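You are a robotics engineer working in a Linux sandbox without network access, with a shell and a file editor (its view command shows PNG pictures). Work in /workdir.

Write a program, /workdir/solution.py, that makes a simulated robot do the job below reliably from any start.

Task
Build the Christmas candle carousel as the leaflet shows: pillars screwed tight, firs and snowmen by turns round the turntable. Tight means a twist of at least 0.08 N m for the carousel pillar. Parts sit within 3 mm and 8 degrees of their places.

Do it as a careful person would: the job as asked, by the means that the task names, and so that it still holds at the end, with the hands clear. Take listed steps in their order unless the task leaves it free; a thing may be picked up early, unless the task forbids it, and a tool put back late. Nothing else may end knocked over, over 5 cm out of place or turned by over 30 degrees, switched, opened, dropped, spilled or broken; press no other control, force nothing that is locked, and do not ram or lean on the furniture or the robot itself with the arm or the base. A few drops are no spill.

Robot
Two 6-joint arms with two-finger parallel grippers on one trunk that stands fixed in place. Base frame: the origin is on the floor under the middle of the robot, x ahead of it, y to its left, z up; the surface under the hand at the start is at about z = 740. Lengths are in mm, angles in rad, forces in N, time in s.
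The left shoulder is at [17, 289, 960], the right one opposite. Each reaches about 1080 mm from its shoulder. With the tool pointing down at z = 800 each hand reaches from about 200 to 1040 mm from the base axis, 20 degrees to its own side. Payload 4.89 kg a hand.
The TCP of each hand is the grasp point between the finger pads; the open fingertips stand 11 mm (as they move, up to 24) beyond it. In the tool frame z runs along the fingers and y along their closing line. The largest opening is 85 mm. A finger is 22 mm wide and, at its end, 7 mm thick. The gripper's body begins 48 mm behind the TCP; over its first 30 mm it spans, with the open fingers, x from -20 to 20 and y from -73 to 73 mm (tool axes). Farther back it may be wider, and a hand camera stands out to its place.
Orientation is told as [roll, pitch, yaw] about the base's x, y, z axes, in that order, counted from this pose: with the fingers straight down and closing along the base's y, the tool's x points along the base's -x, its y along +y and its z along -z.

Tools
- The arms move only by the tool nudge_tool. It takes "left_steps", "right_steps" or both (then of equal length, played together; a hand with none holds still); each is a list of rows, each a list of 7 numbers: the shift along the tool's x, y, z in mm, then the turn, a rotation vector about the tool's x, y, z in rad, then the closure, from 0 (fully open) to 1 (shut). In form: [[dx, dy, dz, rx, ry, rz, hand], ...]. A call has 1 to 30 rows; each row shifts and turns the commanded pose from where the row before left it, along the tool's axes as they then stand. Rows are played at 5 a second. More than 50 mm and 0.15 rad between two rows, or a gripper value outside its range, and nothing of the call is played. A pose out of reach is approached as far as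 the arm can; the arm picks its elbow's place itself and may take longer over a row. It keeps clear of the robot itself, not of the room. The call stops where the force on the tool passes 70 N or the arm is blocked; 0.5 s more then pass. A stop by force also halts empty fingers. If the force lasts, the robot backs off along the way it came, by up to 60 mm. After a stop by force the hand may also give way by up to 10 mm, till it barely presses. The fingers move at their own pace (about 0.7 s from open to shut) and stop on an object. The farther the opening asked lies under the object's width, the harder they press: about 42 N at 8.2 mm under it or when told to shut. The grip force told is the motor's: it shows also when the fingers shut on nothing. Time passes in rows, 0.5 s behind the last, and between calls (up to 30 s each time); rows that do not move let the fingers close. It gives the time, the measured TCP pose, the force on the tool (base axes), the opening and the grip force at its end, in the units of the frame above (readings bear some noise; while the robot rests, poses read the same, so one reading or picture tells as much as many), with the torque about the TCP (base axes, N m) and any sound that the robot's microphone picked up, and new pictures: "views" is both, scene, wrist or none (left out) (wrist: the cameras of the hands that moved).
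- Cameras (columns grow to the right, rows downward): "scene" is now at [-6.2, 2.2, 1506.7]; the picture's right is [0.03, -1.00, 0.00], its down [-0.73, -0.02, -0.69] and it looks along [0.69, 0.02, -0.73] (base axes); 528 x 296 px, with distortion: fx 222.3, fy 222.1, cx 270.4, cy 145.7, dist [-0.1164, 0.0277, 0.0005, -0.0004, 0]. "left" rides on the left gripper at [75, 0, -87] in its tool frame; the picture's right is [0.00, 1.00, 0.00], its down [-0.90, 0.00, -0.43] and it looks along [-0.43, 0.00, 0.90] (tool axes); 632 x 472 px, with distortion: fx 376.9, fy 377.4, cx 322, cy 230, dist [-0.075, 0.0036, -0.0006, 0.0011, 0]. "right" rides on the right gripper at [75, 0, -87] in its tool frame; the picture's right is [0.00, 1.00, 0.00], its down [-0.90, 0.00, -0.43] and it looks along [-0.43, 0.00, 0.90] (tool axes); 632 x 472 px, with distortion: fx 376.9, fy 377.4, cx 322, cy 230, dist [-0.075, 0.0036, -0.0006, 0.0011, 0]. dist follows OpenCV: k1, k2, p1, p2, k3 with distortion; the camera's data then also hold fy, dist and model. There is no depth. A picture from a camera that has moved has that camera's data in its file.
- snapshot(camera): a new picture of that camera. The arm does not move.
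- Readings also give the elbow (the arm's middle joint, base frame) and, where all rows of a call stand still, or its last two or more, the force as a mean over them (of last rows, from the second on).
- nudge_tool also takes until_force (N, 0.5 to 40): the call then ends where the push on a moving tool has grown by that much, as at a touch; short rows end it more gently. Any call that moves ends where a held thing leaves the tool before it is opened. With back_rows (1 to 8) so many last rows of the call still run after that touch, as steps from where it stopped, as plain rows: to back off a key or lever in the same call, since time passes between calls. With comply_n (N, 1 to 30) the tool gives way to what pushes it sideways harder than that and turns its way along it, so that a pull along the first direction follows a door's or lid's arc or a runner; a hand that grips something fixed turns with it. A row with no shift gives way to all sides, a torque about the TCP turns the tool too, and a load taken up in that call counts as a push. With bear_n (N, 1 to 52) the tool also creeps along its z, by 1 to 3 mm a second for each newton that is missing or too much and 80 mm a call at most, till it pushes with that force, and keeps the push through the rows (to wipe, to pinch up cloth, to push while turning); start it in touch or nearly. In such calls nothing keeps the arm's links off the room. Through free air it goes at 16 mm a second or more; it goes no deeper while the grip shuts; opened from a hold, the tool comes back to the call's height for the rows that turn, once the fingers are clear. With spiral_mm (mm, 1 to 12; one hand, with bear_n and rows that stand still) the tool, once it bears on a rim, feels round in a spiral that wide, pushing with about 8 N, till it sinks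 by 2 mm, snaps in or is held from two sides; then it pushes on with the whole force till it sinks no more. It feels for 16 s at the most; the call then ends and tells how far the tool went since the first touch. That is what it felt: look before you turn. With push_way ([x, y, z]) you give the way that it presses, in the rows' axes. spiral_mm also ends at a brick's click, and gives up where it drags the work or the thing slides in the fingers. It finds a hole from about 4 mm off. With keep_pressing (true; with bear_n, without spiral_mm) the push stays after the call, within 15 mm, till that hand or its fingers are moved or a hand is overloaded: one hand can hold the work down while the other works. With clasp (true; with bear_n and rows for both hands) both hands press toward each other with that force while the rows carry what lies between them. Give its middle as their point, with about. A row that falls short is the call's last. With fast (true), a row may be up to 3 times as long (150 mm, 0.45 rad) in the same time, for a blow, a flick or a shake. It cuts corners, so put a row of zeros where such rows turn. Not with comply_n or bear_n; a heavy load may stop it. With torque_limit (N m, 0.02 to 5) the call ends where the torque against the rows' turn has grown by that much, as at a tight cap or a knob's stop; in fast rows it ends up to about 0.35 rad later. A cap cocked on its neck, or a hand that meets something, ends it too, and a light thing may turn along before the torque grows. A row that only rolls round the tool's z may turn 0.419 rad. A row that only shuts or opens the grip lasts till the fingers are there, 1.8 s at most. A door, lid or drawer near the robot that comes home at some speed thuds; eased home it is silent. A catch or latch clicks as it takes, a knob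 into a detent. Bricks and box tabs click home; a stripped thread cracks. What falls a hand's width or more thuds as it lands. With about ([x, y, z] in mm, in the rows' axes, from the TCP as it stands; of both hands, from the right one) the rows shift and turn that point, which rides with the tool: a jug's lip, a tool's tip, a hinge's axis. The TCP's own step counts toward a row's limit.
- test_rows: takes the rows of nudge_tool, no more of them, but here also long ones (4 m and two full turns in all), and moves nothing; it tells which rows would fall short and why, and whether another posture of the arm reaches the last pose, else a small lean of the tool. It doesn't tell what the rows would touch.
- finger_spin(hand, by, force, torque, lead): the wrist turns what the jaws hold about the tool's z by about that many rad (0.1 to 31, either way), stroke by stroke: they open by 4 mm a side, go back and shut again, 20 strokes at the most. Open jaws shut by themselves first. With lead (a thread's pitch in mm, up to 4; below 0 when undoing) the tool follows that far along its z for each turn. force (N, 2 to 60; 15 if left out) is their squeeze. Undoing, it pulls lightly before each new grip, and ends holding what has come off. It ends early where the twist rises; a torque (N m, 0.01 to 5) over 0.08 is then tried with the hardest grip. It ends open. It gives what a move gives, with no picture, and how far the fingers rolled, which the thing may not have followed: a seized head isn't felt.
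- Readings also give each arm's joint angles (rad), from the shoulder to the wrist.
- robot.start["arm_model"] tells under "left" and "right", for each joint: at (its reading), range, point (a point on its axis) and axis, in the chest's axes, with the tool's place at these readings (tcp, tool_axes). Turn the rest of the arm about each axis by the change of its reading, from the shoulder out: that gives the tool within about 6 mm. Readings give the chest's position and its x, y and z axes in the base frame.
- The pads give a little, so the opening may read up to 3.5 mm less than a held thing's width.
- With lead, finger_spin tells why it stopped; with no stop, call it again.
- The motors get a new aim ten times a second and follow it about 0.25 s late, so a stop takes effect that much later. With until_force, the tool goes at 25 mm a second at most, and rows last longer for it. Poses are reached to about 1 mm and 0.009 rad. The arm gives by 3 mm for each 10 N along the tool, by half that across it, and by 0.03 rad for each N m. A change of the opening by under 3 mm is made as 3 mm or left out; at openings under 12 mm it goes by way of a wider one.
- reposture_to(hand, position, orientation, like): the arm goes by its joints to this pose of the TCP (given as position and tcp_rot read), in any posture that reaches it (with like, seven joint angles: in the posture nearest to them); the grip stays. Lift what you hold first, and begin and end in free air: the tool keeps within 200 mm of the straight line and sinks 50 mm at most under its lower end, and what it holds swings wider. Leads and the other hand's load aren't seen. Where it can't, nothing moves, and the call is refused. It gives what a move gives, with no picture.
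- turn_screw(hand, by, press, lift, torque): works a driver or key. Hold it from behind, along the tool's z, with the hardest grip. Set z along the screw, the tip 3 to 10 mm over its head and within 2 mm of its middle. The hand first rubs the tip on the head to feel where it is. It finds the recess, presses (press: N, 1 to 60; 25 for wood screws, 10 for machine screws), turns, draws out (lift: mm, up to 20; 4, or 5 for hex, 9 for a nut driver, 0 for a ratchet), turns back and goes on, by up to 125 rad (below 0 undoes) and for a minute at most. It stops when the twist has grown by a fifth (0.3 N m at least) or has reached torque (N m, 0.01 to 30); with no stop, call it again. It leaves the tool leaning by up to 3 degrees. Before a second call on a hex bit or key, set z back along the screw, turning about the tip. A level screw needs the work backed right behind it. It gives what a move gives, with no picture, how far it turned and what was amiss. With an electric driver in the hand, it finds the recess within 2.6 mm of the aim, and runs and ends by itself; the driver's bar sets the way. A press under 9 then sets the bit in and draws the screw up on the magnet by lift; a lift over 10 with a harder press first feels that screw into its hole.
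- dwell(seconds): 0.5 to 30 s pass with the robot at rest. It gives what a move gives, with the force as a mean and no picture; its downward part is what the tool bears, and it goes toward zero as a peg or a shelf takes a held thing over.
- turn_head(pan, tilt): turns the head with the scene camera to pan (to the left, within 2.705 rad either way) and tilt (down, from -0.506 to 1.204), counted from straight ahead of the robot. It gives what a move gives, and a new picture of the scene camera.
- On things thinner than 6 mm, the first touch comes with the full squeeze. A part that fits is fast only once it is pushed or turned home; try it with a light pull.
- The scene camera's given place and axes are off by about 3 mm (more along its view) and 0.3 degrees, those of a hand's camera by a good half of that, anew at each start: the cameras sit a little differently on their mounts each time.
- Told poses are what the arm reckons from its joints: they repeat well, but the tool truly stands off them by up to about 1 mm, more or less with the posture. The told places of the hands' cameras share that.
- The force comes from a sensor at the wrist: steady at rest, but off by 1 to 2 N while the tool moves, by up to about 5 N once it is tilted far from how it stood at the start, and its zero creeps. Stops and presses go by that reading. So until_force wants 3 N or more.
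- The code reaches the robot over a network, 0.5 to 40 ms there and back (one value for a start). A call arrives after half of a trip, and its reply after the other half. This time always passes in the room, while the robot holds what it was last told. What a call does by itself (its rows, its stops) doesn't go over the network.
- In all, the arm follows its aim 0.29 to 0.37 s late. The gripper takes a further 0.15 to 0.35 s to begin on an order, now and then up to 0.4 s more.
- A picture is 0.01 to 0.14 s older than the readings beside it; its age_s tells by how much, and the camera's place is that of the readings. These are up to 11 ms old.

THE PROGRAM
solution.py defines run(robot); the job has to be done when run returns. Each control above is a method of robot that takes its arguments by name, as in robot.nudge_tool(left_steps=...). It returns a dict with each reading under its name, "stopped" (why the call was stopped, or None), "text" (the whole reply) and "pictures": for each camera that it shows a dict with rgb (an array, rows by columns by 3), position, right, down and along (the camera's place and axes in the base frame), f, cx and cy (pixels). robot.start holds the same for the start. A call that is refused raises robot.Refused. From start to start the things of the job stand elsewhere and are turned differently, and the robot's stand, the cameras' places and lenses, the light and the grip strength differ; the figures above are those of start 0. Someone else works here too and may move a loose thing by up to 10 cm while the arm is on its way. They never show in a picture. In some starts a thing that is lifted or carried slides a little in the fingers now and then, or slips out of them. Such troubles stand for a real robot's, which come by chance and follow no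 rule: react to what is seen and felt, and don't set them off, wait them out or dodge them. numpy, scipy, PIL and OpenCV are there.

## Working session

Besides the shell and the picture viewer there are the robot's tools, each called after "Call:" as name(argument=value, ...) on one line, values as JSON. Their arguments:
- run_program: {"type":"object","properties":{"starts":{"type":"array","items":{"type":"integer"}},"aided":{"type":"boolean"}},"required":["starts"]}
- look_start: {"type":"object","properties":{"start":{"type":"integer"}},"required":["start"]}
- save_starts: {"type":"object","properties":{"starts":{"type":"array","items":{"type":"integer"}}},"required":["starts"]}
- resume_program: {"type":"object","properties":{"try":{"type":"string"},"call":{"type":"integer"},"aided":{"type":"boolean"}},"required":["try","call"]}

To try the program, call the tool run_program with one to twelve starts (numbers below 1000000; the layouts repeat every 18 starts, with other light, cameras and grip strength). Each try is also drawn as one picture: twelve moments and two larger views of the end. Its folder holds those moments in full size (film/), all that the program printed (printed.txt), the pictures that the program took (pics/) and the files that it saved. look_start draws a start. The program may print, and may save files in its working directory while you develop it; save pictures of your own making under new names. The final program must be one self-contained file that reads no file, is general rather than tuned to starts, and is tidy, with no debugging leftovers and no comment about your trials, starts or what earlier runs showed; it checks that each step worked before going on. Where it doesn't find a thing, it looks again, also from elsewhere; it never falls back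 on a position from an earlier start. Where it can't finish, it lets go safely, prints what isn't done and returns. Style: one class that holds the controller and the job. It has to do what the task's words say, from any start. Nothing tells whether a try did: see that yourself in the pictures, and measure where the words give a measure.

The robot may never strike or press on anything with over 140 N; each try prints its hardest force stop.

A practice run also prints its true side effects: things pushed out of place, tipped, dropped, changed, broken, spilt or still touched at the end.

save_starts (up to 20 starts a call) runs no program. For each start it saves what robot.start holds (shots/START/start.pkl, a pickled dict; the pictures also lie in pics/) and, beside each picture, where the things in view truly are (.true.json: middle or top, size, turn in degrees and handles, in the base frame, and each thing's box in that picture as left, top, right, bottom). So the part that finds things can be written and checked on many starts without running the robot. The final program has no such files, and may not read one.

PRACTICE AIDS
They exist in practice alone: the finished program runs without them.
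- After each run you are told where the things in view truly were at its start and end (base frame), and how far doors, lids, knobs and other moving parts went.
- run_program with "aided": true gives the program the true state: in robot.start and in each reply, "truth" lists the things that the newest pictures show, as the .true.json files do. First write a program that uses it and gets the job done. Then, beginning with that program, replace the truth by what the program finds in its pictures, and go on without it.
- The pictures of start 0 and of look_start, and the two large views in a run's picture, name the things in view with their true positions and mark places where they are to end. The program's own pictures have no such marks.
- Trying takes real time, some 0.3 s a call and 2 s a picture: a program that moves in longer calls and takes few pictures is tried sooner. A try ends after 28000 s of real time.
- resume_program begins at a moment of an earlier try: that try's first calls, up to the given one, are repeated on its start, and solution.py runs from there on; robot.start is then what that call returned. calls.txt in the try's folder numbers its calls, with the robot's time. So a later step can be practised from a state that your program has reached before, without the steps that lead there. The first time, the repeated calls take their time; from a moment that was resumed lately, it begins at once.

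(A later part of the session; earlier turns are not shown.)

```bash
cd /workdir && sed -n 1,470p dev/b_class.py
```

```text
class CarouselBuilder:
    """Drives both arms through the steps of the leaflet."""

    def __init__(self, robot):
        self.robot = robot
        self.readings = robot.start
        self.opening = {hand: WIDEST for hand in SIDE}
        self.mount = {camera: np.zeros(6) for camera in ('scene', *SIDE)}
        self.gains = {camera: np.ones(3, np.float32) for camera in self.mount}
        self.front = None
        self.table = None
        self.room = None
        self.clutter = np.zeros((0, 4))
        self.base = None
        self.base_drawn = False
        self.places = []
        self.loose = []
        self.mounted = []
        self.held = None
        self.failures = 0

    # ---- Moving the arms

    def tool(self, hand):
        axes = Rotation.from_euler('xyz', self.readings[hand + '_tcp_rot']).as_matrix() * [-1, 1, -1]
        return np.array(self.readings[hand + '_position'], float), axes

    def pose(self, hand):
        position, axes = self.tool(hand)
        angles = np.arctan2(-axes[0, 1], axes[1, 1]), np.arctan2(-axes[2, 0], -axes[2, 2]), np.arcsin(axes[2, 1])
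        return unwound(hand, [*position, *angles])[0]

    def play(self, hand, steps, **options):
        """Plays steps (shift and turn in the tool's axes) and tells whether all of them ran."""
        closure = float(np.clip((WIDEST - self.opening[hand]) / 85.8, 0, 1))
        rows = [[*map(float, step), closure] for step in steps]
        for first in range(0, len(rows), 30):
            try:
                self.readings = self.robot.nudge_tool(**{hand + '_steps': rows[first:first + 30]}, **options)
            except self.robot.Refused as refusal:
                raise Setback('a move was refused: %s' % refusal)
            self.check_grip()
            if self.readings['stopped']:
                return False
        return True

    def steps_through(self, hand, poses):
        position, axes = self.tool(hand)
        steps = []
        for pose in poses:
            after = hand_axes(*pose[3:])
            steps.append(np.r_[(pose[:3] - position) @ axes, turn_of(axes.T @ after)])
            position, axes = pose[:3], after
        return steps

    def follow(self, hand, stations, step=42, **options):
        """Goes in straight legs from station to station, with a short rest at each."""
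        start, poses = self.pose(hand), []
        for station in stations:
            if length(station - start) > 1e-3:
                poses += list(leg(hand, start, station, step, 0.135))
                poses.append(poses[-1])
                start = station
        return self.play(hand, self.steps_through(hand, poses), **options)

    def set_opening(self, hand, opening):
        if opening != self.opening[hand]:
            self.opening[hand] = opening
            self.play(hand, [np.zeros(6)])

    def parts(self):
        return [part for part in (self.base, *self.loose, *self.mounted) if part]

    def obstacles(self, without=None):
        return np.vstack([self.clutter, all_balls(part for part in self.parts() if part is not without)])

    def ways(self, start, goal, loaded):
        """Ways up, across and down again, straight or by a point near either end, with their effort. Loads are best kept low."""
        rises, lowest = np.array([0, 20, 45, 75, 110, 150, 175, 200, 260]), max(start[2], goal[2])
        heights = [height for height in start[2] + rises if loaded and height < lowest - 30] + list(lowest + rises)
        offsets = np.c_[circle(130, 8) @ (self.base.axes.T if self.base else np.eye(3)), np.zeros((8, 3))]
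        for height, via in product(heights, [start, *(goal + offsets), *(goal + 1.7 * offsets), *(start + offsets)]):
            levels = (start[2], height, height, max(height, lowest), max(height, lowest), goal[2])
            stations = np.array([start, start, via, via, goal, goal])
            stations[:, 2] = levels
            legs, over = length(np.diff(stations, axis=0)[:, :3]), np.convolve(levels, [0.5, 0.5], 'valid') - min(levels)
            effort = legs @ (1 + loaded * over / 80) + 80 * (via is not start)
            if not loaded and length(goal[:2] - start[:2]) > 60:
                effort += 2.5 * max(TABLE + 240 - height, 0)
            if height <= max(TABLE + 480, lowest) and (height >= lowest or via is not start):
                yield effort, stations

    def route(self, hand, start, goal, opening, load):
        """The stations of the easiest way that keeps well clear of all that is known, or None."""
        balls, best, least = self.obstacles(), None, np.inf
        at_ends = clearance(hand, within_reach(hand, [start, goal]), opening, balls, load)
        for effort, stations in sorted(self.ways(start, goal, load is not None), key=lambda way: way[0]):
            if effort >= least:
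                break
            legs = [leg(hand, a, b, 9, 0.08) for a, b in zip(stations, stations[1:])]
            poses = np.vstack(legs)
            gaps, across = clearance(hand, poses, opening, balls, load), slice(len(legs[0]) - 1, -len(legs[-1]))
            squeeze = max(min(at_ends[0], 6) - gaps[:across.start + 1].min(), min(at_ends[1], 6) - gaps[across.stop:].min(), 0)
            wanted = (np.maximum(at_ends, 10) + 0.25 * length(poses[across, None, :2] - [start[:2], goal[:2]])).min(1)
            lack = max((np.minimum(wanted, 28) - gaps[across]).max(), 0)
            effort += (15 + 3 * lack) * lack + 15 * max(squeeze - 2, 0)
            if squeeze < 6 and gaps[across].min() > 3 and effort < least:
                best, least = stations, effort
        return best

    def travel(self, hand, goal):
        """Brings the hand to the pose, clear of all that is known, with the other arm out of the way."""
        other = 'left' if hand == 'right' else 'right'
        if self.pose(other)[1] * SIDE[other] < 470:
            self.park(other)
        self.move_clear(hand, goal)

    def move_clear(self, hand, goal):
        goal = within_reach(hand, unwound(hand, goal))[0]
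        load = None
        if self.held and self.held.hand == hand:
            load = balls_of(self.held)
            load = np.vstack([load, load - np.r_[LONGEST_SLIDE * self.tool(hand)[1][2], 0]])
        stations = self.route(hand, self.pose(hand), goal, self.readings[hand + '_width'], load)
        if stations is None:
            raise Setback('there is no free way for the %s hand' % hand)
        if not self.follow(hand, stations[1:], 42 if load is None else 30) or length(self.pose(hand)[:3] - goal[:3]) > 6:
            raise Setback('the %s hand was stopped on its way' % hand)

    def park(self, hand):
        self.move_clear(hand, [480, 500 * SIDE[hand], TABLE + 340, 0, 0, 0])

    def settle(self, hand, point, in_tool):
        """Brings a point of the tool frame over a point of the room, to the nearest millimetre."""
        for _ in range(2):
            position, axes = self.tool(hand)
            error = np.round(0.9 * (point - position - axes @ in_tool)) * [1, 1, 0]
            if error.any():
                self.play(hand, [np.r_[error @ axes, 0, 0, 0], np.zeros(6)])

    def lift(self, hand, height, step=15, **options):
        """Moves straight up, or down for a negative height; tells whether it got all the way."""
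        count = int(np.ceil(abs(height) / step))
        return self.play(hand, [np.r_[height / count * self.tool(hand)[1][2], 0, 0, 0] for _ in range(count)], **options)

    # ---- Looking

    def look(self, camera):
        picture = self.robot.snapshot(camera=camera)['pictures'][camera]
        view = make_view(picture, self.mount[camera], self.gains[camera], 0 if camera in SIDE else 150)
        view.camera, self.gains[camera] = camera, view.gains
        view.parts = self.parts() + ([self.carried()] if self.held else [])
        if camera in SIDE:
            hide_fingers(view, *self.tool(camera), self.readings[camera + '_width'])
        return view

    def look_at(self, hand, pose):
        self.travel(hand, pose)
        self.set_opening(hand, WIDEST)
        return self.look(hand)

    def look_from(self, hand, target, yaw, tilt):
        """Looks at the target from the free pose that is nearest to this yaw and tilt."""
        options = product(np.arange(-np.pi, np.pi, 0.2), (0, 0.15, 0.3, 0.45, 0.6), (300, 350, 400))
        yaws, tilts, distances = np.array(list(options)).T
        poses = hand_poses(target - hand_axes(yaws, tilts) @ CLEAR_SIGHT * distances[:, None], CAMERA, yaws, tilts)
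        gaps = clearance(hand, poses, WIDEST, self.obstacles())
        cost = abs(wrap(yaws - yaw)) + 2 * abs(tilts - tilt) + 0.006 * distances + 0.2 * np.maximum(30 - gaps, 0)
        if gaps[cost.argmin()] < 12:
            raise Setback('the %s hand finds no room to look from' % hand)
        return self.look_at(hand, poses[cost.argmin()])

    def look_round(self, hand, target, tilt):
        """Looks at the target from three sides."""
        return [self.look_from(hand, target, yaw * SIDE[hand], lean) for yaw, lean in ((0.65, tilt), (-0.45, 0.6), (-1.55, tilt))]

    def nearest_hand(self, point):
        return min(SIDE, key=lambda hand: 0.1 * abs(self.pose(hand)[1] - point[1]) - SIDE[hand] * point[1])

    def find_table(self):
        grid = table_grid((250, -200), (900, 200))
        for tilt in (None, 0.95, 0.7):
            if tilt:
                self.readings = self.robot.turn_head(pan=0.0, tilt=tilt)
            rows = np.flatnonzero(bare_table([self.look('scene')], grid).mean(1) > 0.5)
            if len(rows) > 20:
                return grid[rows[0], 0, 0]
        raise Setback('the table is not in sight')

    def overview(self, shift):
        """Pictures of the whole table from high above, by both hands."""
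        stations = ((90, 330, 340, 0, -0.1), (300, 370, 320, -0.25, 0), (330, 110, 310, -0.25, 0), (90, 90, 340, 0, -0.1))
        return [self.look_at(hand, [self.front + x + shift, side * (y + shift), TABLE + z, side * yaw, tilt, 0])
                for hand, side in SIDE.items() for x, y, z, yaw, tilt in stations]

    def lacking(self):
        """The kinds of the parts whose whereabouts are not known."""
        known = [part.kind for part in self.parts()]
        return [kind for kind, spec in PARTS.items() for _ in range(spec.count - known.count(kind))]

    def take_stock(self, views):
        """Finds the base, the loose parts that stand on the table and all else there; tells whether the base was found."""
        grid = table_grid((self.front - 20, -660), (self.front + 720, 660))
        bare = bare_table(views, grid)
        seen = np.max([sample(view.open, project(view, grid)) for view in views], axis=0) > 0.5
        labels = ndimage.label(bare > 0.5)[0]
        if not labels.any():
            return False
        top = np.zeros(bare.shape, np.uint8)
        cv2.fillConvexPoly(top, cv2.convexHull(cv2.findNonZero(np.uint8(labels == np.bincount(labels[labels > 0]).argmax()))), 1)
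        vacant, tall, found = cv2.erode(top, ring(0, 12), borderValue=0) > 0, None, []
        for kind, spec in PARTS.items():
            if kind == 'turntable':
                unknown = np.uint8(vacant & seen & (bare < 0.5))
                tall = cv2.dilate(cv2.morphologyEx(unknown, cv2.MORPH_OPEN, ring(0, 58)), ring(0, 28)) & unknown
                vacant &= cv2.dilate(tall, ring(0, 5)) == 0
            wanted = spec.count - sum(part.kind == kind for part in self.mounted)
            score, yaws = likeness(kind, views, grid, bare) if wanted else (None, None)
            if kind == 'base' and self.base:
                score += 0.2 * (length(grid - self.base.foot) < 30)
            for _ in range(wanted):
                cell = np.unravel_index(np.where(vacant & (length(grid[..., :2]) < 1090), score, -1).argmax(), score.shape)
                if score[cell] > (0.35 if kind == 'base' else 0.55):
                    found.append(Bag(kind=kind, foot=grid[cell].copy(), axes=turn(yaws[cell] * UP), place=None))
                    vacant &= ~footprint(grid, found[-1], 9)
            if not found:
                return False
        low = cv2.morphologyEx(np.uint8(vacant & seen & (bare < 0.5)), cv2.MORPH_OPEN, ring(0, 14))
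        self.clutter = np.vstack([stacked_balls(grid, tall, np.arange(10, 235, 18), 11), stacked_balls(grid, low, (6, 13), 6)])
        self.table = grid[::2, ::2][(top > cv2.erode(tall, ring(0, 15)))[::2, ::2]]
        self.room = grid[cv2.erode(np.uint8(vacant & (bare > 0.5)), ring(0, 45), borderValue=0) > 0]
        self.loose = found[1:]
        for part in self.loose:
            collar = part.foot + circle(13, 24) + 18 * UP
            if part.kind == 'candle' and max(agreement(views, collar, colour).mean() for colour in ('brown', 'wood')) > 0.03:
                part.foot[2] += RACK_FLOOR
        self.move_base(self.orient_base(views, found[0].foot))
        return True

    def orient_base(self, views, foot):
        """The base near this point, with the yaw of its studs' line, found from its cups and from what stands on the studs."""
        moves = np.array(list(product(range(-8, 9, 2), range(-8, 9, 2), np.arange(0, np.pi / 2, 0.03))))
        rims = np.array([cup_rims(np.r_[foot + [x, y, 0], yaw])[:, ::4] for x, y, yaw in moves])
        rims -= 0.1 * (rims - rims.mean(2, keepdims=True))
        x, y, yaw = moves[agreement(views, rims, 'brass').mean((1, 2)).argmax()]
        foot = foot + [x, y, 0]
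        studs = foot + STUD * heading(yaw + np.arange(4) * np.pi / 2)[:, None] + np.multiply.outer([21, 24, 27], UP)
        marks = agreement(views, studs, 'wood').sum(1)
        yaw += np.pi / 2 * (marks[1] + marks[3] > marks[0] + marks[2])
        if self.base:
            yaw = yaw_of(self.base) + wrap(yaw - yaw_of(self.base), np.pi / 2 if self.mounted else np.pi)
        return Bag(kind='base', foot=foot, axes=turn(yaw * UP))

    def move_base(self, seen):
        """Notes where the base now is, and with it all that is mounted on it."""
        swing = seen.axes @ self.base.axes.T if self.base else np.eye(3)
        self.base = self.base or Bag(kind='base')
        self.base.foot, self.base.axes = seen.foot, seen.axes
        for part in self.mounted:
            part.axes = swing @ part.axes
            part.foot = self.seat_of(part.place).foot

    def calibrate(self, hand):
        """Finds how the hand's camera sits on its mount, from three looks at the base's cups."""
        views = self.look_round(hand, self.base.foot + 31 * UP, 0)
        seen = fit_cups(views, self.base, self.mount[hand], [10, 10, 0.25, 0.1, 1.5, 1.5, 2.5, 0.003, 0.003, 0.003])
        if seen.support < 0.5:
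            raise Setback('the base is not where it was seen')
        self.mount[hand] = seen.error
        self.move_base(seen)
        return views

    def survey(self):
        """Looks over the table till all parts are found, each time from other places."""
        if self.front is None:
            for hand in SIDE:
                self.park(hand)
            self.front = self.find_table()
        before, views = [part for part in self.loose if stands(part)], []
        for shift in (0, 60, -50):
            views += self.overview(shift)
            if not self.take_stock(views):
                continue
            for hand in ('right', 'left'):
                if not self.mount[hand].any():
                    views += self.calibrate(hand)
                    self.take_stock([remount(view, self.mount[view.camera]) for view in views])
            if self.mounted:
                views += self.inspect()
            for part in list(self.loose) if self.places else ():
                if not any(old.kind == part.kind and length(old.foot - part.foot) < 8 for old in before):
                    self.forget(part)
                    self.identify(part.kind, middle_of(part))
            for kind in self.lacking():
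                self.search(views, kind)
            if not self.lacking():
                return
        if self.base is None:
            raise Setback('the base is not to be found')

    def search(self, views, kind):
        """Looks for a part that may have fallen anywhere, at the spots whose colour no known part accounts for."""
        near_base = self.table[length(self.table - self.base.foot) < 100]
        points = np.vstack([(self.table if height < 60 else near_base) + height * UP for height in range(8, 230, 9)])
        ratings = evidence(views, kind, self.parts(), self.table)(points)
        order = np.argsort(-ratings)[:(ratings > 0.2).sum()]
        guesses = [guess_pose(views, kind, self.parts(), self.table, spot) for spot in spread_out(points[order], 45, 8)]
        spots = np.array([middle_of(guess) for guess in sorted(guesses, key=lambda guess: -guess.rating)])
        for spot in spread_out(spots, 45, 3):
            if self.identify(kind, spot):
                return

    def identify(self, kind, spot):
        """Looks closely at the spot, and notes the part if it is there, however it lies."""
        views = self.look_round(self.nearest_hand(spot), spot, 0.15)
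        part = fit_freely(views, guess_pose(views, kind, self.parts(), self.table, spot))
        known = any(other.kind == kind and length(middle_of(other) - middle_of(part)) < 12 for other in self.parts())
        if known or part.support < (0.4 if kind == 'fan' else 0.5):
            return False
        self.loose.append(part)
        return True

    def forget(self, part):
        self.loose = [other for other in self.loose if other is not part]
        self.mounted = [other for other in self.mounted if other is not part]

    def inspect(self):
        """Looks at the carousel from three sides, and strikes from the list of mounted parts those that are not in place."""
        views = self.look_round(self.nearest_hand(self.base.foot), self.base.foot + 60 * UP, 0.3)
        self.sight_base(views)
        figures = [part for part in self.mounted if part.place.on_turntable]
        if figures:
            swings = np.arange(-np.pi, np.pi, 0.02)
            cores = np.vstack([circle(7, 8) + height * UP for height in (12, 22)])
            worth = -0.1 * abs(swings)
            for figure in figures:
                feet = self.turntable().foot + np.array([turn(swing * UP) for swing in swings]) @ (figure.foot - self.turntable().foot)
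                worth = worth + agreement(views, feet[:, None] + cores, PARTS[figure.kind].colour).mean(1)
            self.turntable().axes = turn(swings[worth.argmax()] * UP) @ self.turntable().axes
            self.move_base(self.base)
        for part in list(self.mounted):
            if not (part.place.turned > 3 or part.kind == 'turntable' and figures or self.in_place(views, part) > 0.3):
                self.forget(part)
        return views

    def in_place(self, views, part):
        """The share of the mounted part's outline that shows where it should; 1 if the part is hidden."""
        seen = fit_outline(views, part, np.diag([1.5, 1.5, 1.5, 0, 0, 0])[:3], (6, 4, 2.5))
        return 1 if seen.shown < 30 else seen.support * (length(seen.foot - part.foot) < 5)

    def sight_base(self, views):
        """Corrects the base's place by its rim, its cups and its candles, unless it is hidden from these views."""
        candles = [part for part in self.mounted if part.kind == 'candle']
        freedom = np.diag([10, 10, 0, 0, 0, 0.03])[[0, 1, 5] if candles else [0, 1]]
        seen = fit_near_or_far(views, self.base, freedom, riders=candles)
        if seen.shown < 50:
            return
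        cups = fit_cups(views, seen, self.mount[views[0].camera], [3, 3, 0.3, 0.03])
        if seen.support < 0.35 or not candles and cups.shown > 40 and cups.support < 0.3:
            raise Setback('the base is not where it was seen')
        self.move_base(cups if cups.support > (0.7 if candles else 0.4) else seen)

    def find_base_again(self, hand):
        """Looks at the whole base from close by, where it may have been shifted or turned."""
        views = [self.look_from(hand, self.base.foot + 31 * UP, -0.45 * SIDE[hand], 0.1)]
        grid = table_grid(self.base.foot - 240, self.base.foot + 240)
        score = likeness('base', views, grid, bare_table(views, grid))[0]
        self.move_base(self.orient_base(views, grid[np.unravel_index(score.argmax(), score.shape)]))
        self.sight_base(views)

    def sight_turntable(self, view):
        """Corrects how the mounted turntable is turned."""
        seen = fit_sockets(view, self.turntable(), 0, np.pi / 4)
        if seen.support < 0.03:
            raise Setback("the turntable's sockets are not to be seen")
        self.turntable().axes = seen.axes
        self.move_base(self.base)

    def sight(self, view, part):
        """Corrects a part's place from a close look."""
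        if part.kind == 'base':
            return self.sight_base([view])
        if part is self.turntable():
            self.sight_base([view])
            return self.sight_turntable(view)
        freedom = np.diag([8, 8, 0, 0, 0, 0.1])[[0, 1] if stands(part) and part.kind != 'bridge' else [0, 1, 5]]
        seen = fit_near_or_far([view], part, freedom, pivot=middle_of(part))
        if seen.support < 0.35:
            self.loose = [other for other in self.loose if other is not part]
            raise Setback('the %s is not where it was seen' % part.kind)
        if part.kind == 'turntable' and stands(part):
            seen = fit_sockets(view, seen, 3, np.pi / 4)
        part.foot, part.axes = seen.foot, seen.axes

    # ---- Choosing grips

    def grip_options(self, hand, part, grip, opening, heights, straight, least=1):
        """Poses in which the hand has the part by this grip, from all sides that it allows, and what each is worth."""
        poses = unwound(hand, grip_poses(part, grip, grip_yaws(part, grip)))
        balls, gaps = self.obstacles(part), np.where((poses[:, 4] > -1.6) & (poses[:, 4] < 1), 12.0, -99)
        for height in heights:
            alive = gaps > least
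            higher = raised(poses[alive], height)
            room = clearance(hand, higher if height <= straight else within_reach(hand, higher), opening, balls)
            gaps[alive] = np.minimum(gaps[alive], room)
        arm = arm_shape(hand, raised(poses, straight))
        worth = gaps - 0.08 * np.maximum(arm.span - 770, 0) - 0.7 * abs(poses[:, 3] - arm.azimuth)
        worth -= self.failures * np.random.default_rng(self.failures).random(len(poses))
        return poses, np.where(gaps > least, worth, -np.inf)

    def put_options(self, hand, goal, grip, drop, spare=9, least=1):
        heights = (0, drop / 2, drop + 5, drop + 25, drop + 50, drop + 80)
        grip = grip if grip.across else Bag(**{**vars(grip), 'bank': 0})
        return self.grip_options(hand, goal, grip, grip.width + min(spare, 9), heights, drop + 5, least)

    def takes(self, part, purpose, tight):
        """The ways to take the part, best first. Tight ones open the fingers less and leave no margin to the things around."""
        options, (spare, least, banks) = [], (7, -2, (0, 0.2, -0.2, 0.4, -0.4)) if tight else (13, 1, (0,))
        for hand, grip in product(SIDE, grips_for(part, purpose, banks)):
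            poses, worth = self.grip_options(hand, part, grip, grip.width + spare, (0, 15, 35, 60, 90), 15, least)
            worth -= 0.5 * grip.rank + 0.001 * length(self.pose(hand)[:2] - part.foot[:2])
            if worth.max() > -np.inf:
                options.append(Bag(hand=hand, grip=grip, spare=spare, least=least, take=poses[worth.argmax()], worth=worth.max()))
        return sorted(options, key=lambda option: -option.worth)

    def plan(self, takes, goal, drop):
        """The best of these ways to take a part, of those whose grip also lowers it by drop onto the goal; or None."""
        best = None
        for take in takes:
            if best and best.worth > take.worth + 12:
                break
            puts, worth = self.put_options(take.hand, goal, take.grip, drop, take.spare, take.least)
            if take.worth + worth.max() > (best.worth if best else -np.inf):
                best = Bag(**{**vars(take), 'put': puts[worth.argmax()], 'worth': take.worth + worth.max()})
        return best

    def plan_sweep(self, part, wanted):
        """The hand, the grip and the range of yaws in which the part is best turned about its own axis."""
        balls, best = self.obstacles(part), None
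        for hand, grip in product(SIDE, grips_for(part)):
            yaws = arm_shape(hand, hand_poses(placed(part, grip.height * UP), np.zeros(3), 0, 0)).azimuth + np.arange(-2.8, 2.81, 0.1)
            poses = grip_poses(part, grip, yaws)
            free = (clearance(hand, poses, grip.width + 11, balls) > 5) & (arm_shape(hand, raised(poses, 12)).span < 803)
            for stretch in ndimage.find_objects(ndimage.label(free)[0]):
                low, high = yaws[stretch].min(), yaws[stretch].max()
                worth = min(high - low, wanted) - 2 * grip.tilt - 0.001 * length(self.pose(hand)[:2] - part.foot[:2])
                if high - low > 0.5 and (best is None or worth > best.worth):
                    unused = max(high - low - wanted, 0) / 2
                    best = Bag(hand=hand, grip=grip, spare=13, low=low + unused, high=high - unused, worth=worth)
        if best is None:
            raise Setback('no hand can turn the ' + part.kind)
        return best

    # ---- Taking and carrying

    def check_grip(self):
        if self.held and (self.readings[self.held.hand + '_width'] < 2.5 or 'left the tool' in str(self.readings['stopped'])):
            kind, self.held = self.held.kind, None
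            raise Setback('the %s slipped out' % kind)

    def carried(self, grasp=None):
        """The held part, in the room's frame."""
        position, axes = self.tool(self.held.hand)
        grasp = grasp or self.held
        return Bag(kind=grasp.kind, foot=position + axes @ grasp.foot, axes=axes @ grasp.axes, place=None)

    def in_hand(self, hand, part):
        position, axes = self.tool(hand)
```

```bash
cd /workdir && sed -n 470,940p dev/b_class.py
```

```text
        position, axes = self.tool(hand)
        return Bag(kind=part.kind, foot=(part.foot - position) @ axes, axes=axes.T @ part.axes)

    def close_in(self, part, plan, yaw):
        """Looks at the part from just above, then brings the open fingers round it."""
        hand, pose = plan.hand, grip_poses(part, plan.grip, yaw)[0]
        above = max(top_of(part) + 16, TABLE + 70) + 26 - pose[2]
        if self.opening[hand] > plan.grip.width + plan.spare:
            self.set_opening(hand, plan.grip.width + plan.spare)
        self.travel(hand, raised(pose, above))
        self.set_opening(hand, plan.grip.width + plan.spare)
        before = bearing(long_axis(part))
        self.sight(self.look(hand), part)
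        if part.kind == 'bridge' or not stands(part):
            yaw += wrap(bearing(long_axis(part)) - before)
        pose = unwound(hand, grip_poses(part, plan.grip, yaw))[0]
        self.follow(hand, [raised(pose, above)])
        if not self.follow(hand, [pose], 5, until_force=9):
            self.lift(hand, 30)
            raise Setback('the fingers met something at the ' + part.kind)
        self.settle(hand, pose[:3], np.zeros(3))

    def squeeze(self, part, plan):
        self.set_opening(plan.hand, 0)
        if abs(self.readings[plan.hand + '_width'] - plan.grip.width) > (2.5 if stands(part) else 4):
            self.set_opening(plan.hand, max(self.readings[plan.hand + '_width'], plan.grip.width) + plan.spare)
            self.withdraw(plan.hand, part)
            self.loose = [other for other in self.loose if other is not part]
            raise Setback('the fingers did not close on the ' + part.kind)

    def take(self, part, plan):
        hand = plan.hand
        self.close_in(part, plan, plan.take[3])
        self.squeeze(part, plan)
        self.forget(part)
        grasp = self.in_hand(hand, part)
        if not plan.grip.across:
            grasp.foot[1] = 0
            grasp.axes = turn(np.cross(grasp.axes[:, 2], grasp.axes[:, 2] * [1, 0, 1])) @ grasp.axes
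        self.held = Bag(**vars(grasp), hand=hand, as_taken=grasp, origin=part.foot, plan=plan)
        self.follow(hand, [raised(self.pose(hand), 15), raised(self.pose(hand), 38)], 15)
        if stands(part):
            view = self.look(hand)
            self.sight_carried(view)
            if part.kind == 'bridge':
                self.check_ends(view)

    def sight_carried(self, view):
        """Corrects how the held part sits in the fingers, where it may have slid down."""
        part, (position, axes) = self.carried(self.held.as_taken), self.tool(self.held.hand)
        side, none = axes[:, 1], np.zeros(3)
        ahead, pivot = np.cross(side, UP), position + axes @ self.held.plan.grip.in_tool
        creep, sag, sags = (2, 0.03, (0, 0.12, -0.12)) if part.kind == 'bridge' else (0.4, 0.002, (0,))
        freedom = [np.r_[3 * UP, none], np.r_[creep * ahead, none], np.r_[0.5 * side, none],
                   np.r_[none, sag * side], np.r_[none, 0.005 * ahead]]
        best = None
        for slide, pitch in product(np.arange(0, LONGEST_SLIDE + 6, 4), sags):
            seen = fit_outline([view], shifted(part, np.r_[-slide * UP, pitch * side], pivot), freedom, (6, 4, 2.5), pivot)
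            if best is None or seen.support > best.support + 0.05:
                best = seen
        if best.support < 0.2:
            raise Setback('the %s does not sit in the fingers as it should' % part.kind)
        vars(self.held).update(vars(self.in_hand(self.held.hand, best)))

    def check_ends(self, view):
        """Makes sure that the held bridge ends where it should."""
        bridge = self.carried()
        points, normals = outline(view, bridge)
        ends = (abs(points[:, 0]) > 81.5) & (abs(points[:, 1]) < 10)
        found = colour_edges(view, project(view, placed(bridge, points[ends])), normals[ends], 'brown', 8)[1]
        if found.sum() < 0.3 * ends.sum():
            raise Setback('the bridge is not held where it should be')

    def carrying_pose(self, foot, yaw):
        """The pose that holds the held part upright with its foot there."""
        up = self.held.axes[:, 2]
        return hand_poses(foot, self.held.foot, yaw, np.arctan2(-up[0], -up[2]))[0]

    def let_go(self):
        """Opens the fingers, draws the hand up and gives the part as it was left."""
        part, hand, plan = self.carried(), self.held.hand, self.held.plan
        self.held = None
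        self.set_opening(hand, max(plan.grip.width, PARTS[part.kind].width) + min(plan.spare, 9))
        self.withdraw(hand, part)
        return part

    def withdraw(self, hand, part):
        self.follow(hand, [raised(self.pose(hand), top_of(part) + 42 - self.pose(hand)[2])], 15)

    def set_down(self, pose):
        """Lowers the held part onto the table near this pose of the hand, and lets go."""
        hand = self.held.hand
        self.travel(hand, raised(pose, 30))
        self.lift(hand, -44, 2, until_force=4)
        part = self.let_go()
        if stands(part):
            part.foot[2], part.axes = TABLE, turn(yaw_of(part) * UP)
        self.loose.append(part)
        return part

    def free_spots(self, part, axes):
        """The part with these axes on free spots of the table, well away from fallen parts, the handiest first."""
        fallen = all_balls(other for other in self.loose if other is not part and not stands(other))
        balls = np.vstack([self.obstacles(part), fallen + [0, 0, 0, 60]])
        near = (middle_of(part) + self.base.foot - [250, 0, 0]) / 2
        spots = (resting(part.kind, axes, spot) for spot in spread_out(self.room[length(self.room - near).argsort()], 55, 40))
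        return islice((moved for moved in spots if gap_to(moved, balls) > 22), 12)

    def plan_shift(self, takes, moved):
        return self.plan(takes, shifted(moved, np.r_[4 * UP, 0, 0, 0], moved.foot), 5)

    def restand(self, part, tight, goal=None, drop=0):
        """Stands the part on a free spot from which a grip leads on to the goal, if any; tells whether it could."""
        takes = self.takes(part, 'stand', tight)
        for moved in self.free_spots(part, np.eye(3)) if takes else ():
            plan = self.plan_shift(takes, moved)
            if plan and (goal is None or self.plan(self.takes(moved, 'mount', tight), goal, drop)):
                self.take(part, plan)
                self.set_down(plan.put)
                return True
        return False

    def relay(self, part, tight):
        """Lays a fallen part on a free spot, turned so that it can be stood up from there; tells whether it could."""
        takes = self.takes(part, 'lay', tight)
        for yaw in (np.pi, 2.2, -2.2, 1.5, -1.5) if takes else ():
            for moved in self.free_spots(part, turn((yaw - bearing(long_axis(part))) * UP) @ part.axes):
                plan = self.plan_shift(takes, moved)
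                upright = resting(part.kind, np.eye(3), np.r_[middle_of(moved)[:2], TABLE])
                if plan and self.plan_shift(self.takes(moved, 'stand', False), upright):
                    self.take(part, plan)
                    laid = self.set_down(plan.put)
                    self.forget(laid)
                    if not self.identify(laid.kind, middle_of(laid)):
                        raise Setback('the %s has rolled away' % laid.kind)
                    return True
        return False

    def make_room(self, part, tight):
        """Moves the nearest standing part away from this one, in a tight spot even a mounted one; tells whether it could."""
        movable = self.loose + [other for other in self.mounted if tight and other.kind in ('candle', 'fir', 'snowman')]
        gaps = [(gap_to(other, balls_of(part)), other) for other in movable if other is not part and stands(other)]
        return any(self.restand(other, False) for gap, other in sorted(gaps, key=lambda pair: pair[0]) if gap < 45)

    def tidy(self, parts):
        """Stands up one of these parts that have fallen, or takes it off the carousel."""
        for part, place in product(parts, self.undone()):
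            if place.kind == part.kind and self.seat_of(place) and not self.part_at(place):
                if stands(part) and length(self.seat_of(place).foot - part.foot) < 3:
                    self.forget(part)
                    return self.note_mounted(part, place)
        for tight in (False, True):
            if any(self.restand(part, tight) or not stands(part) and self.relay(part, tight) for part in parts):
                return
            if any(self.make_room(part, tight) for part in parts):
                return
        raise Setback('no grip picks up the fallen ' + parts[0].kind)

    def free_hands(self):
        """Puts the held part down on the free spot that is nearest to where it was taken."""
        if not self.held:
            return
        hand, balls, load, pose = self.held.hand, self.obstacles(), balls_of(self.held), self.pose(self.held.hand)
        own = balls_of(self.carried())
        bottom = (own[:, 2] - own[:, 3]).min()
        if length(pose[:2] - self.base.foot[:2]) < 110 and bottom < TABLE + 235:
            self.follow(hand, [raised(pose, TABLE + 235 - bottom)], 20)
        for spot in spread_out(self.room[length(self.room - self.held.origin).argsort()], 30, 60):
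            middle = spot + (own[:, 2].mean() - bottom + 4) * UP
            poses = unwound(hand, hand_poses(middle, load[:, :3].mean(0), np.arange(0, 2 * np.pi, np.pi / 12), *pose[4:]))
            gaps = np.min([clearance(hand, raised(poses, height), 40, balls, load) for height in (2, 40)], axis=0)
            if gaps.max() > 6:
                worth = np.minimum(gaps, 15) - abs(poses[:, 3] - pose[3])
                self.set_down(poses[np.where(gaps > 6, worth, -99).argmax()])
                return
        raise Setback('there is no room to put down the ' + self.held.kind)

    # ---- Mounting

    def list_places(self):
        """The places of all parts, in the leaflet's order; of like places the far ones come first."""
        def far_first(offsets):
            return sorted(offsets, key=lambda offset: -placed(self.base, offset)[0])

        studs, middle = far_first(circle(STUD, 2)), np.zeros(3)
        steps = [*product(['pillar'], studs), ('turntable', middle), *zip(('snowman', 'fir') * 2, circle(SOCKET, 4)),
                 *product(['candle'], far_first(circle(CUP, 8)[1::2])), ('bridge', middle), *product(['finial'], studs),
                 ('fan', middle)]
        return [Bag(kind=kind, offset=offset + PARTS[kind].seat * UP, on_turntable=kind in ('snowman', 'fir'),
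                    detours=0, turned=0.0, tight=False) for kind, offset in steps]

    def turntable(self):
        return next((part for part in self.mounted if part.kind == 'turntable'), None)

    def part_at(self, place):
        return next((part for part in self.mounted if part.place is place), None)

    def seat_of(self, place):
        """A part as it would sit in this place; None while the turntable that has the place is not mounted."""
        host = self.turntable() if place.on_turntable else self.base
        return host and Bag(kind=place.kind, foot=self.base.foot + host.axes @ place.offset, axes=self.base.axes, place=place)

    def note_mounted(self, part, place):
        part.place, part.foot = place, self.seat_of(place).foot
        part.axes = turn(yaw_of(part if part.kind == 'turntable' else self.base) * UP)
        self.mounted.append(part)

    def line_up(self, place, yaw, aside):
        """Brings the held part by eye just over its place, or that much aside; gives the yaw that the hand then has."""
        hand = self.held.hand
        for _ in range(3):
            view = self.look(hand)
            self.sight_carried(view)
            self.sight_base([view])
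            if place.on_turntable:
                self.sight_turntable(view)
            if place.kind == 'bridge':
                yaw = self.pose(hand)[3] + wrap(yaw_of(self.base) - yaw_of(self.carried()), np.pi)
            point = self.seat_of(place).foot + (PARTS[place.kind].entry - PARTS[place.kind].seat + 6) * UP + aside
            correction = length((point - self.carried().foot)[:2])
            if correction > 16:
                raise Setback("the %s's place has moved" % place.kind)
            self.follow(hand, [unwound(hand, self.carrying_pose(point, yaw))[0]], 8)
            if correction < 4:
                break
        self.settle(hand, point, self.held.foot)
        return yaw

    def height(self):
        return self.carried().foot[2] - self.base.foot[2]

    def sink(self, hand, spec):
        """Lowers the held part till it bears on something."""
        stages = [(spec.entry - 4, 1), (172, 4)] if self.held.kind == 'bridge' else []
        for end, step in stages + [(spec.seat - 7, 1)]:
            if self.height() > end + 0.5 and not self.lift(hand, end - self.height(), step, until_force=4):
                return
        raise Setback('there is nothing under the ' + self.held.kind)

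    def push_down(self, hand, rows, **options):
        self.play(hand, [np.zeros(6)] * rows, push_way=[float(x) for x in -self.tool(hand)[1][2]], **options)

    def push_home(self, hand, spec):
        """Pushes the held part down while it sinks, feeling for the hole where it catches; tells whether it is seated."""
        seated = spec.seat + min(0.4 * (spec.entry - spec.seat), 5)
        if self.height() > spec.seat + 1.5:
            self.push_down(hand, 8, bear_n=5)
        for _ in range(5):
            before = self.height()
            if before > seated:
                self.push_down(hand, 12, bear_n=8)
            if self.height() > max(before - 1.5, seated):
                self.push_down(hand, 2, bear_n=6, spiral_mm=4)
            if self.height() > before - 1.5:
                break
        return self.height() < seated

    def insert(self, place, yaw):
        """Lowers the held part into its place; if it does not go in, looks again and then aims a little aside."""
        hand, spec = self.held.hand, PARTS[place.kind]
        self.travel(hand, self.carrying_pose(self.seat_of(place).foot + (spec.entry - spec.seat + 24) * UP, yaw))
        for aside in (np.zeros(3), np.zeros(3), *circle(1.6, 4)):
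            yaw = self.line_up(place, yaw, aside)
            self.sink(hand, spec)
            if self.push_home(hand, spec):
                return
            self.lift(hand, spec.entry + 10 - self.height(), 8)
        raise Setback('the %s does not go into its place' % place.kind)

    def fill(self, place):
        """Mounts the part that is easiest to get in this place, or first moves it to where it can be got."""
        parts = [part for part in self.loose if part.kind == place.kind]
        if not parts:
            raise Setback('a %s is not to be found' % place.kind)
        if not any(map(stands, parts)):
            return self.tidy(parts)
        if place.on_turntable:
            self.present(place)
        goal, drop = self.seat_of(place), PARTS[place.kind].entry - PARTS[place.kind].seat
        reached = (self.put_options(hand, goal, grip, drop)[1].max() > -np.inf for hand in SIDE for grip in grips_for(goal))
        if not (self.base_drawn or any(reached)) and self.draw_base_nearer():
            return
        parts = sorted(filter(stands, parts), key=lambda part: length(part.foot - goal.foot))
        for tight in (False, True):
            for part in parts:
                plan = self.plan(self.takes(part, 'mount', tight), goal, drop)
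                if plan:
                    return self.mount_part(part, place, plan)
            if (tight or place.detours < 2) and (self.restand(parts[0], tight, goal, drop) or self.make_room(parts[0], False)):
                place.detours += 1
                return
        raise Setback('no grip leads the %s to its place' % place.kind)

    def draw_base_nearer(self):
        """Slides the base a little toward the robot by an empty cup; tells whether it could."""
        around = np.vstack([self.clutter, all_balls(self.loose)])
        cups = [place for place in self.undone()[::-1] if place.kind == 'candle']
        for shift, place in product(BASE_SHIFT * heading(np.pi + np.array([0, 0.6, -0.6])), cups):
            cup = Bag(kind='base', foot=placed(self.base, place.offset * [1, 1, 0]), axes=self.base.axes, place=None)
            gap = (length(around[:, :2] - (self.base.foot + shift)[:2]) - around[:, 3]).min()
            plan = gap > 97 and self.plan(self.takes(cup, 'mount', False), cup, 0)
            if plan:
                self.close_in(cup, plan, plan.take[3])
                self.squeeze(cup, plan)
                self.base_drawn = True
                self.follow(plan.hand, [self.pose(plan.hand) + np.r_[shift, 0, 0, 0]], 3)
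                self.move_base(shifted(self.base, np.r_[shift, 0, 0, 0], self.base.foot))
                self.set_opening(plan.hand, plan.grip.width + 9)
                self.withdraw(plan.hand, cup)
                self.find_base_again(plan.hand)
                return True
        return False

    def mount_part(self, part, place, plan):
        if part.kind == 'fan':
            self.sight_base([self.look_from(plan.hand, self.base.foot + 31 * UP, -0.45 * SIDE[plan.hand], 0.1)])
        self.take(part, plan)
        self.insert(place, plan.put[3])
        part = self.let_go()
        self.note_mounted(part, place)
        view = self.look(plan.hand)
        self.sight_base([view])
        if self.undone() and self.in_place([view], part) < 0.5:
            self.inspect()
        if not self.part_at(place):
            raise Setback('the %s did not stay in its place' % part.kind)

    def twist(self, sweep, angle, pace, **options):
        """Turns the hand clockwise about the upright line through its grip; gives how far it went."""
        before, count, tilt = self.pose(sweep.hand)[3], int(np.ceil(abs(angle) / pace)), sweep.grip.tilt
        if tilt:
            options['about'] = [float(x) for x in sweep.grip.in_tool]
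        axis = np.array([0, 0, 0, np.sin(tilt), 0, np.cos(tilt)])
        self.play(sweep.hand, [axis * angle / count for _ in range(count)], **options)
        return before - self.pose(sweep.hand)[3]

    def torque(self, hand):
        self.readings = self.robot.dwell(seconds=0.5)
        return self.readings[hand + '_ft_torque'][2]

    def screw_tight(self, pillar):
        """Screws a pillar down its stud, stroke by stroke, till it takes a firm twist."""
        sweep, place = self.plan_sweep(pillar, 5.4), pillar.place
        hand, pace, most = sweep.hand, 0.14 if sweep.grip.tilt else 0.4, max(place.turned, THREAD) + 8
        self.close_in(pillar, sweep, sweep.high)
        while not place.tight and place.turned < most:
            self.squeeze(pillar, sweep)
            quick = min(sweep.high - sweep.low, THREAD - 0.8 - place.turned)
            if quick > 0.05:
                place.turned += self.twist(sweep, quick, pace, torque_limit=0.2)
            left, twist = self.pose(hand)[3] - sweep.low, None
            if left > 0.3:
                for _ in range(4):
                    if self.readings[hand + '_force'][2] < 5:
                        self.lift(hand, -2, 1)
                place.turned += self.twist(sweep, min(left, max(THREAD + 0.35 - place.turned, 0.5)), 0.045, torque_limit=0.17)
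                twist = self.torque(hand)
            self.set_opening(hand, sweep.grip.width + 11)
            place.offset[2] = PARTS['pillar'].seat - min(place.turned, THREAD) / (2 * np.pi)
            pillar.foot[2] = TABLE + place.offset[2]
            place.tight = twist is not None and self.torque(hand) - twist > TIGHT and place.turned > THREAD - 3
            if not place.tight:
                self.twist(sweep, self.pose(hand)[3] - sweep.high, pace)
                self.follow(hand, grip_poses(pillar, sweep.grip, sweep.high))
        self.withdraw(hand, pillar)
        if not place.tight:
            raise Setback('the pillar does not take hold on its stud')
        self.find_base_again(hand)

    def present(self, place):
        """Turns the turntable by its rod till this socket lies on the side where figures are best put in."""
        turntable, options = self.turntable(), []

        def owing(side):
            return wrap(yaw_of(turntable) + bearing(place.offset) - side)

        figures = np.mean([part.foot for part in self.loose if part.kind in ('fir', 'snowman')], axis=0)
        for hand, side in product(SIDE, yaw_of(self.base) + np.array([-1, 1]) * np.pi / 2):
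            goal = Bag(kind='fir', foot=turntable.foot + SOCKET * heading(side) + 5 * UP, axes=np.eye(3))
            worth = self.grip_options(hand, goal, grips_for(goal)[0], 33, (0, 12, 40, 80), 12)[1].max()
            options.append((worth + 3 * SIDE[hand] * np.sign(figures[1] - turntable.foot[1]) - 0.5 * abs(owing(side)), side))
        side = max(options)[1]
        for _ in range(6):
            if abs(owing(side)) < 0.15:
                return
            sweep = self.plan_sweep(turntable, abs(owing(side)) + 0.05)
            start, end = (sweep.high, sweep.low) if owing(side) > 0 else (sweep.low, sweep.high)
            self.close_in(turntable, sweep, start)
            self.squeeze(turntable, sweep)
            angle = wrap(owing(side) - (start - end)) + start - end
            went = self.twist(sweep, np.clip(angle, min(start - end, 0), max(start - end, 0)), 0.13)
            self.play(sweep.hand, [np.zeros(6)] * 2)
            self.set_opening(sweep.hand, sweep.grip.width + 11)
            self.withdraw(sweep.hand, turntable)
            turntable.axes = turn(-went * UP) @ turntable.axes
            self.sight(self.look(sweep.hand), turntable)
        raise Setback('the turntable does not stay as it is turned')

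    # ---- The job

    def undone(self):
        return [place for place in self.places if not self.part_at(place) or place.kind == 'pillar' and not place.tight]

    def next_step(self):
        """Clears the carousel of what has fallen on it, else goes on with the leaflet; looks it over when all is mounted."""
        place = self.undone()[0]
        astray = [part for part in self.loose if length(balls_of(part)[:, :2] - self.base.foot[:2]).min() < 85]
        if astray:
            self.tidy(astray)
        elif self.part_at(place):
            self.screw_tight(self.part_at(place))
        else:
            self.fill(place)
        if not self.undone():
            self.inspect()
            if self.undone():
                raise Setback('the %s is not in its place' % self.undone()[0].kind)

    def stand_back(self):
        """Lets go of what is held, low over whatever is beneath if there is no better place, and takes both hands away."""
        try:
            self.free_hands()
        except Setback as setback:
            print('Setback:', setback)
        for hand in SIDE:
            try:
                if self.held and self.held.hand == hand:
                    self.lift(hand, TABLE - self.pose(hand)[2], 3, until_force=4)
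                    self.let_go()
                self.park(hand)
            except Setback:
                with suppress(Setback):
                    self.follow(hand, [raised(self.pose(hand), max(TABLE + 340 - self.pose(hand)[2], 0))], 20)

    def build(self):
        """Works step by step; after a setback it frees the hands, looks over the table and goes on from what it finds."""
        surveyed = False
        for _ in range(MOST_STEPS):
            try:
                if not surveyed:
                    self.free_hands()
                    self.survey()
                    self.places, surveyed = self.places or self.list_places(), True
                before = len(self.undone())
                if before:
                    self.next_step()
                if len(self.undone()) < before:
                    self.failures = 0
            except Setback as setback:
                print('Setback:', setback)
                self.failures, surveyed = self.failures + 1, False
            if self.failures > MOST_FAILURES or surveyed and not self.undone():
                break
        self.stand_back()
        if not self.places:
            print('Not done: nothing is built.')
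        elif self.undone():
            print('Not done:', ', '.join(place.kind + ' (not tight)' * bool(self.part_at(place)) for place in self.undone()))
        else:
            print('The carousel is built.')


def run(robot):
    CarouselBuilder(robot).build()
```

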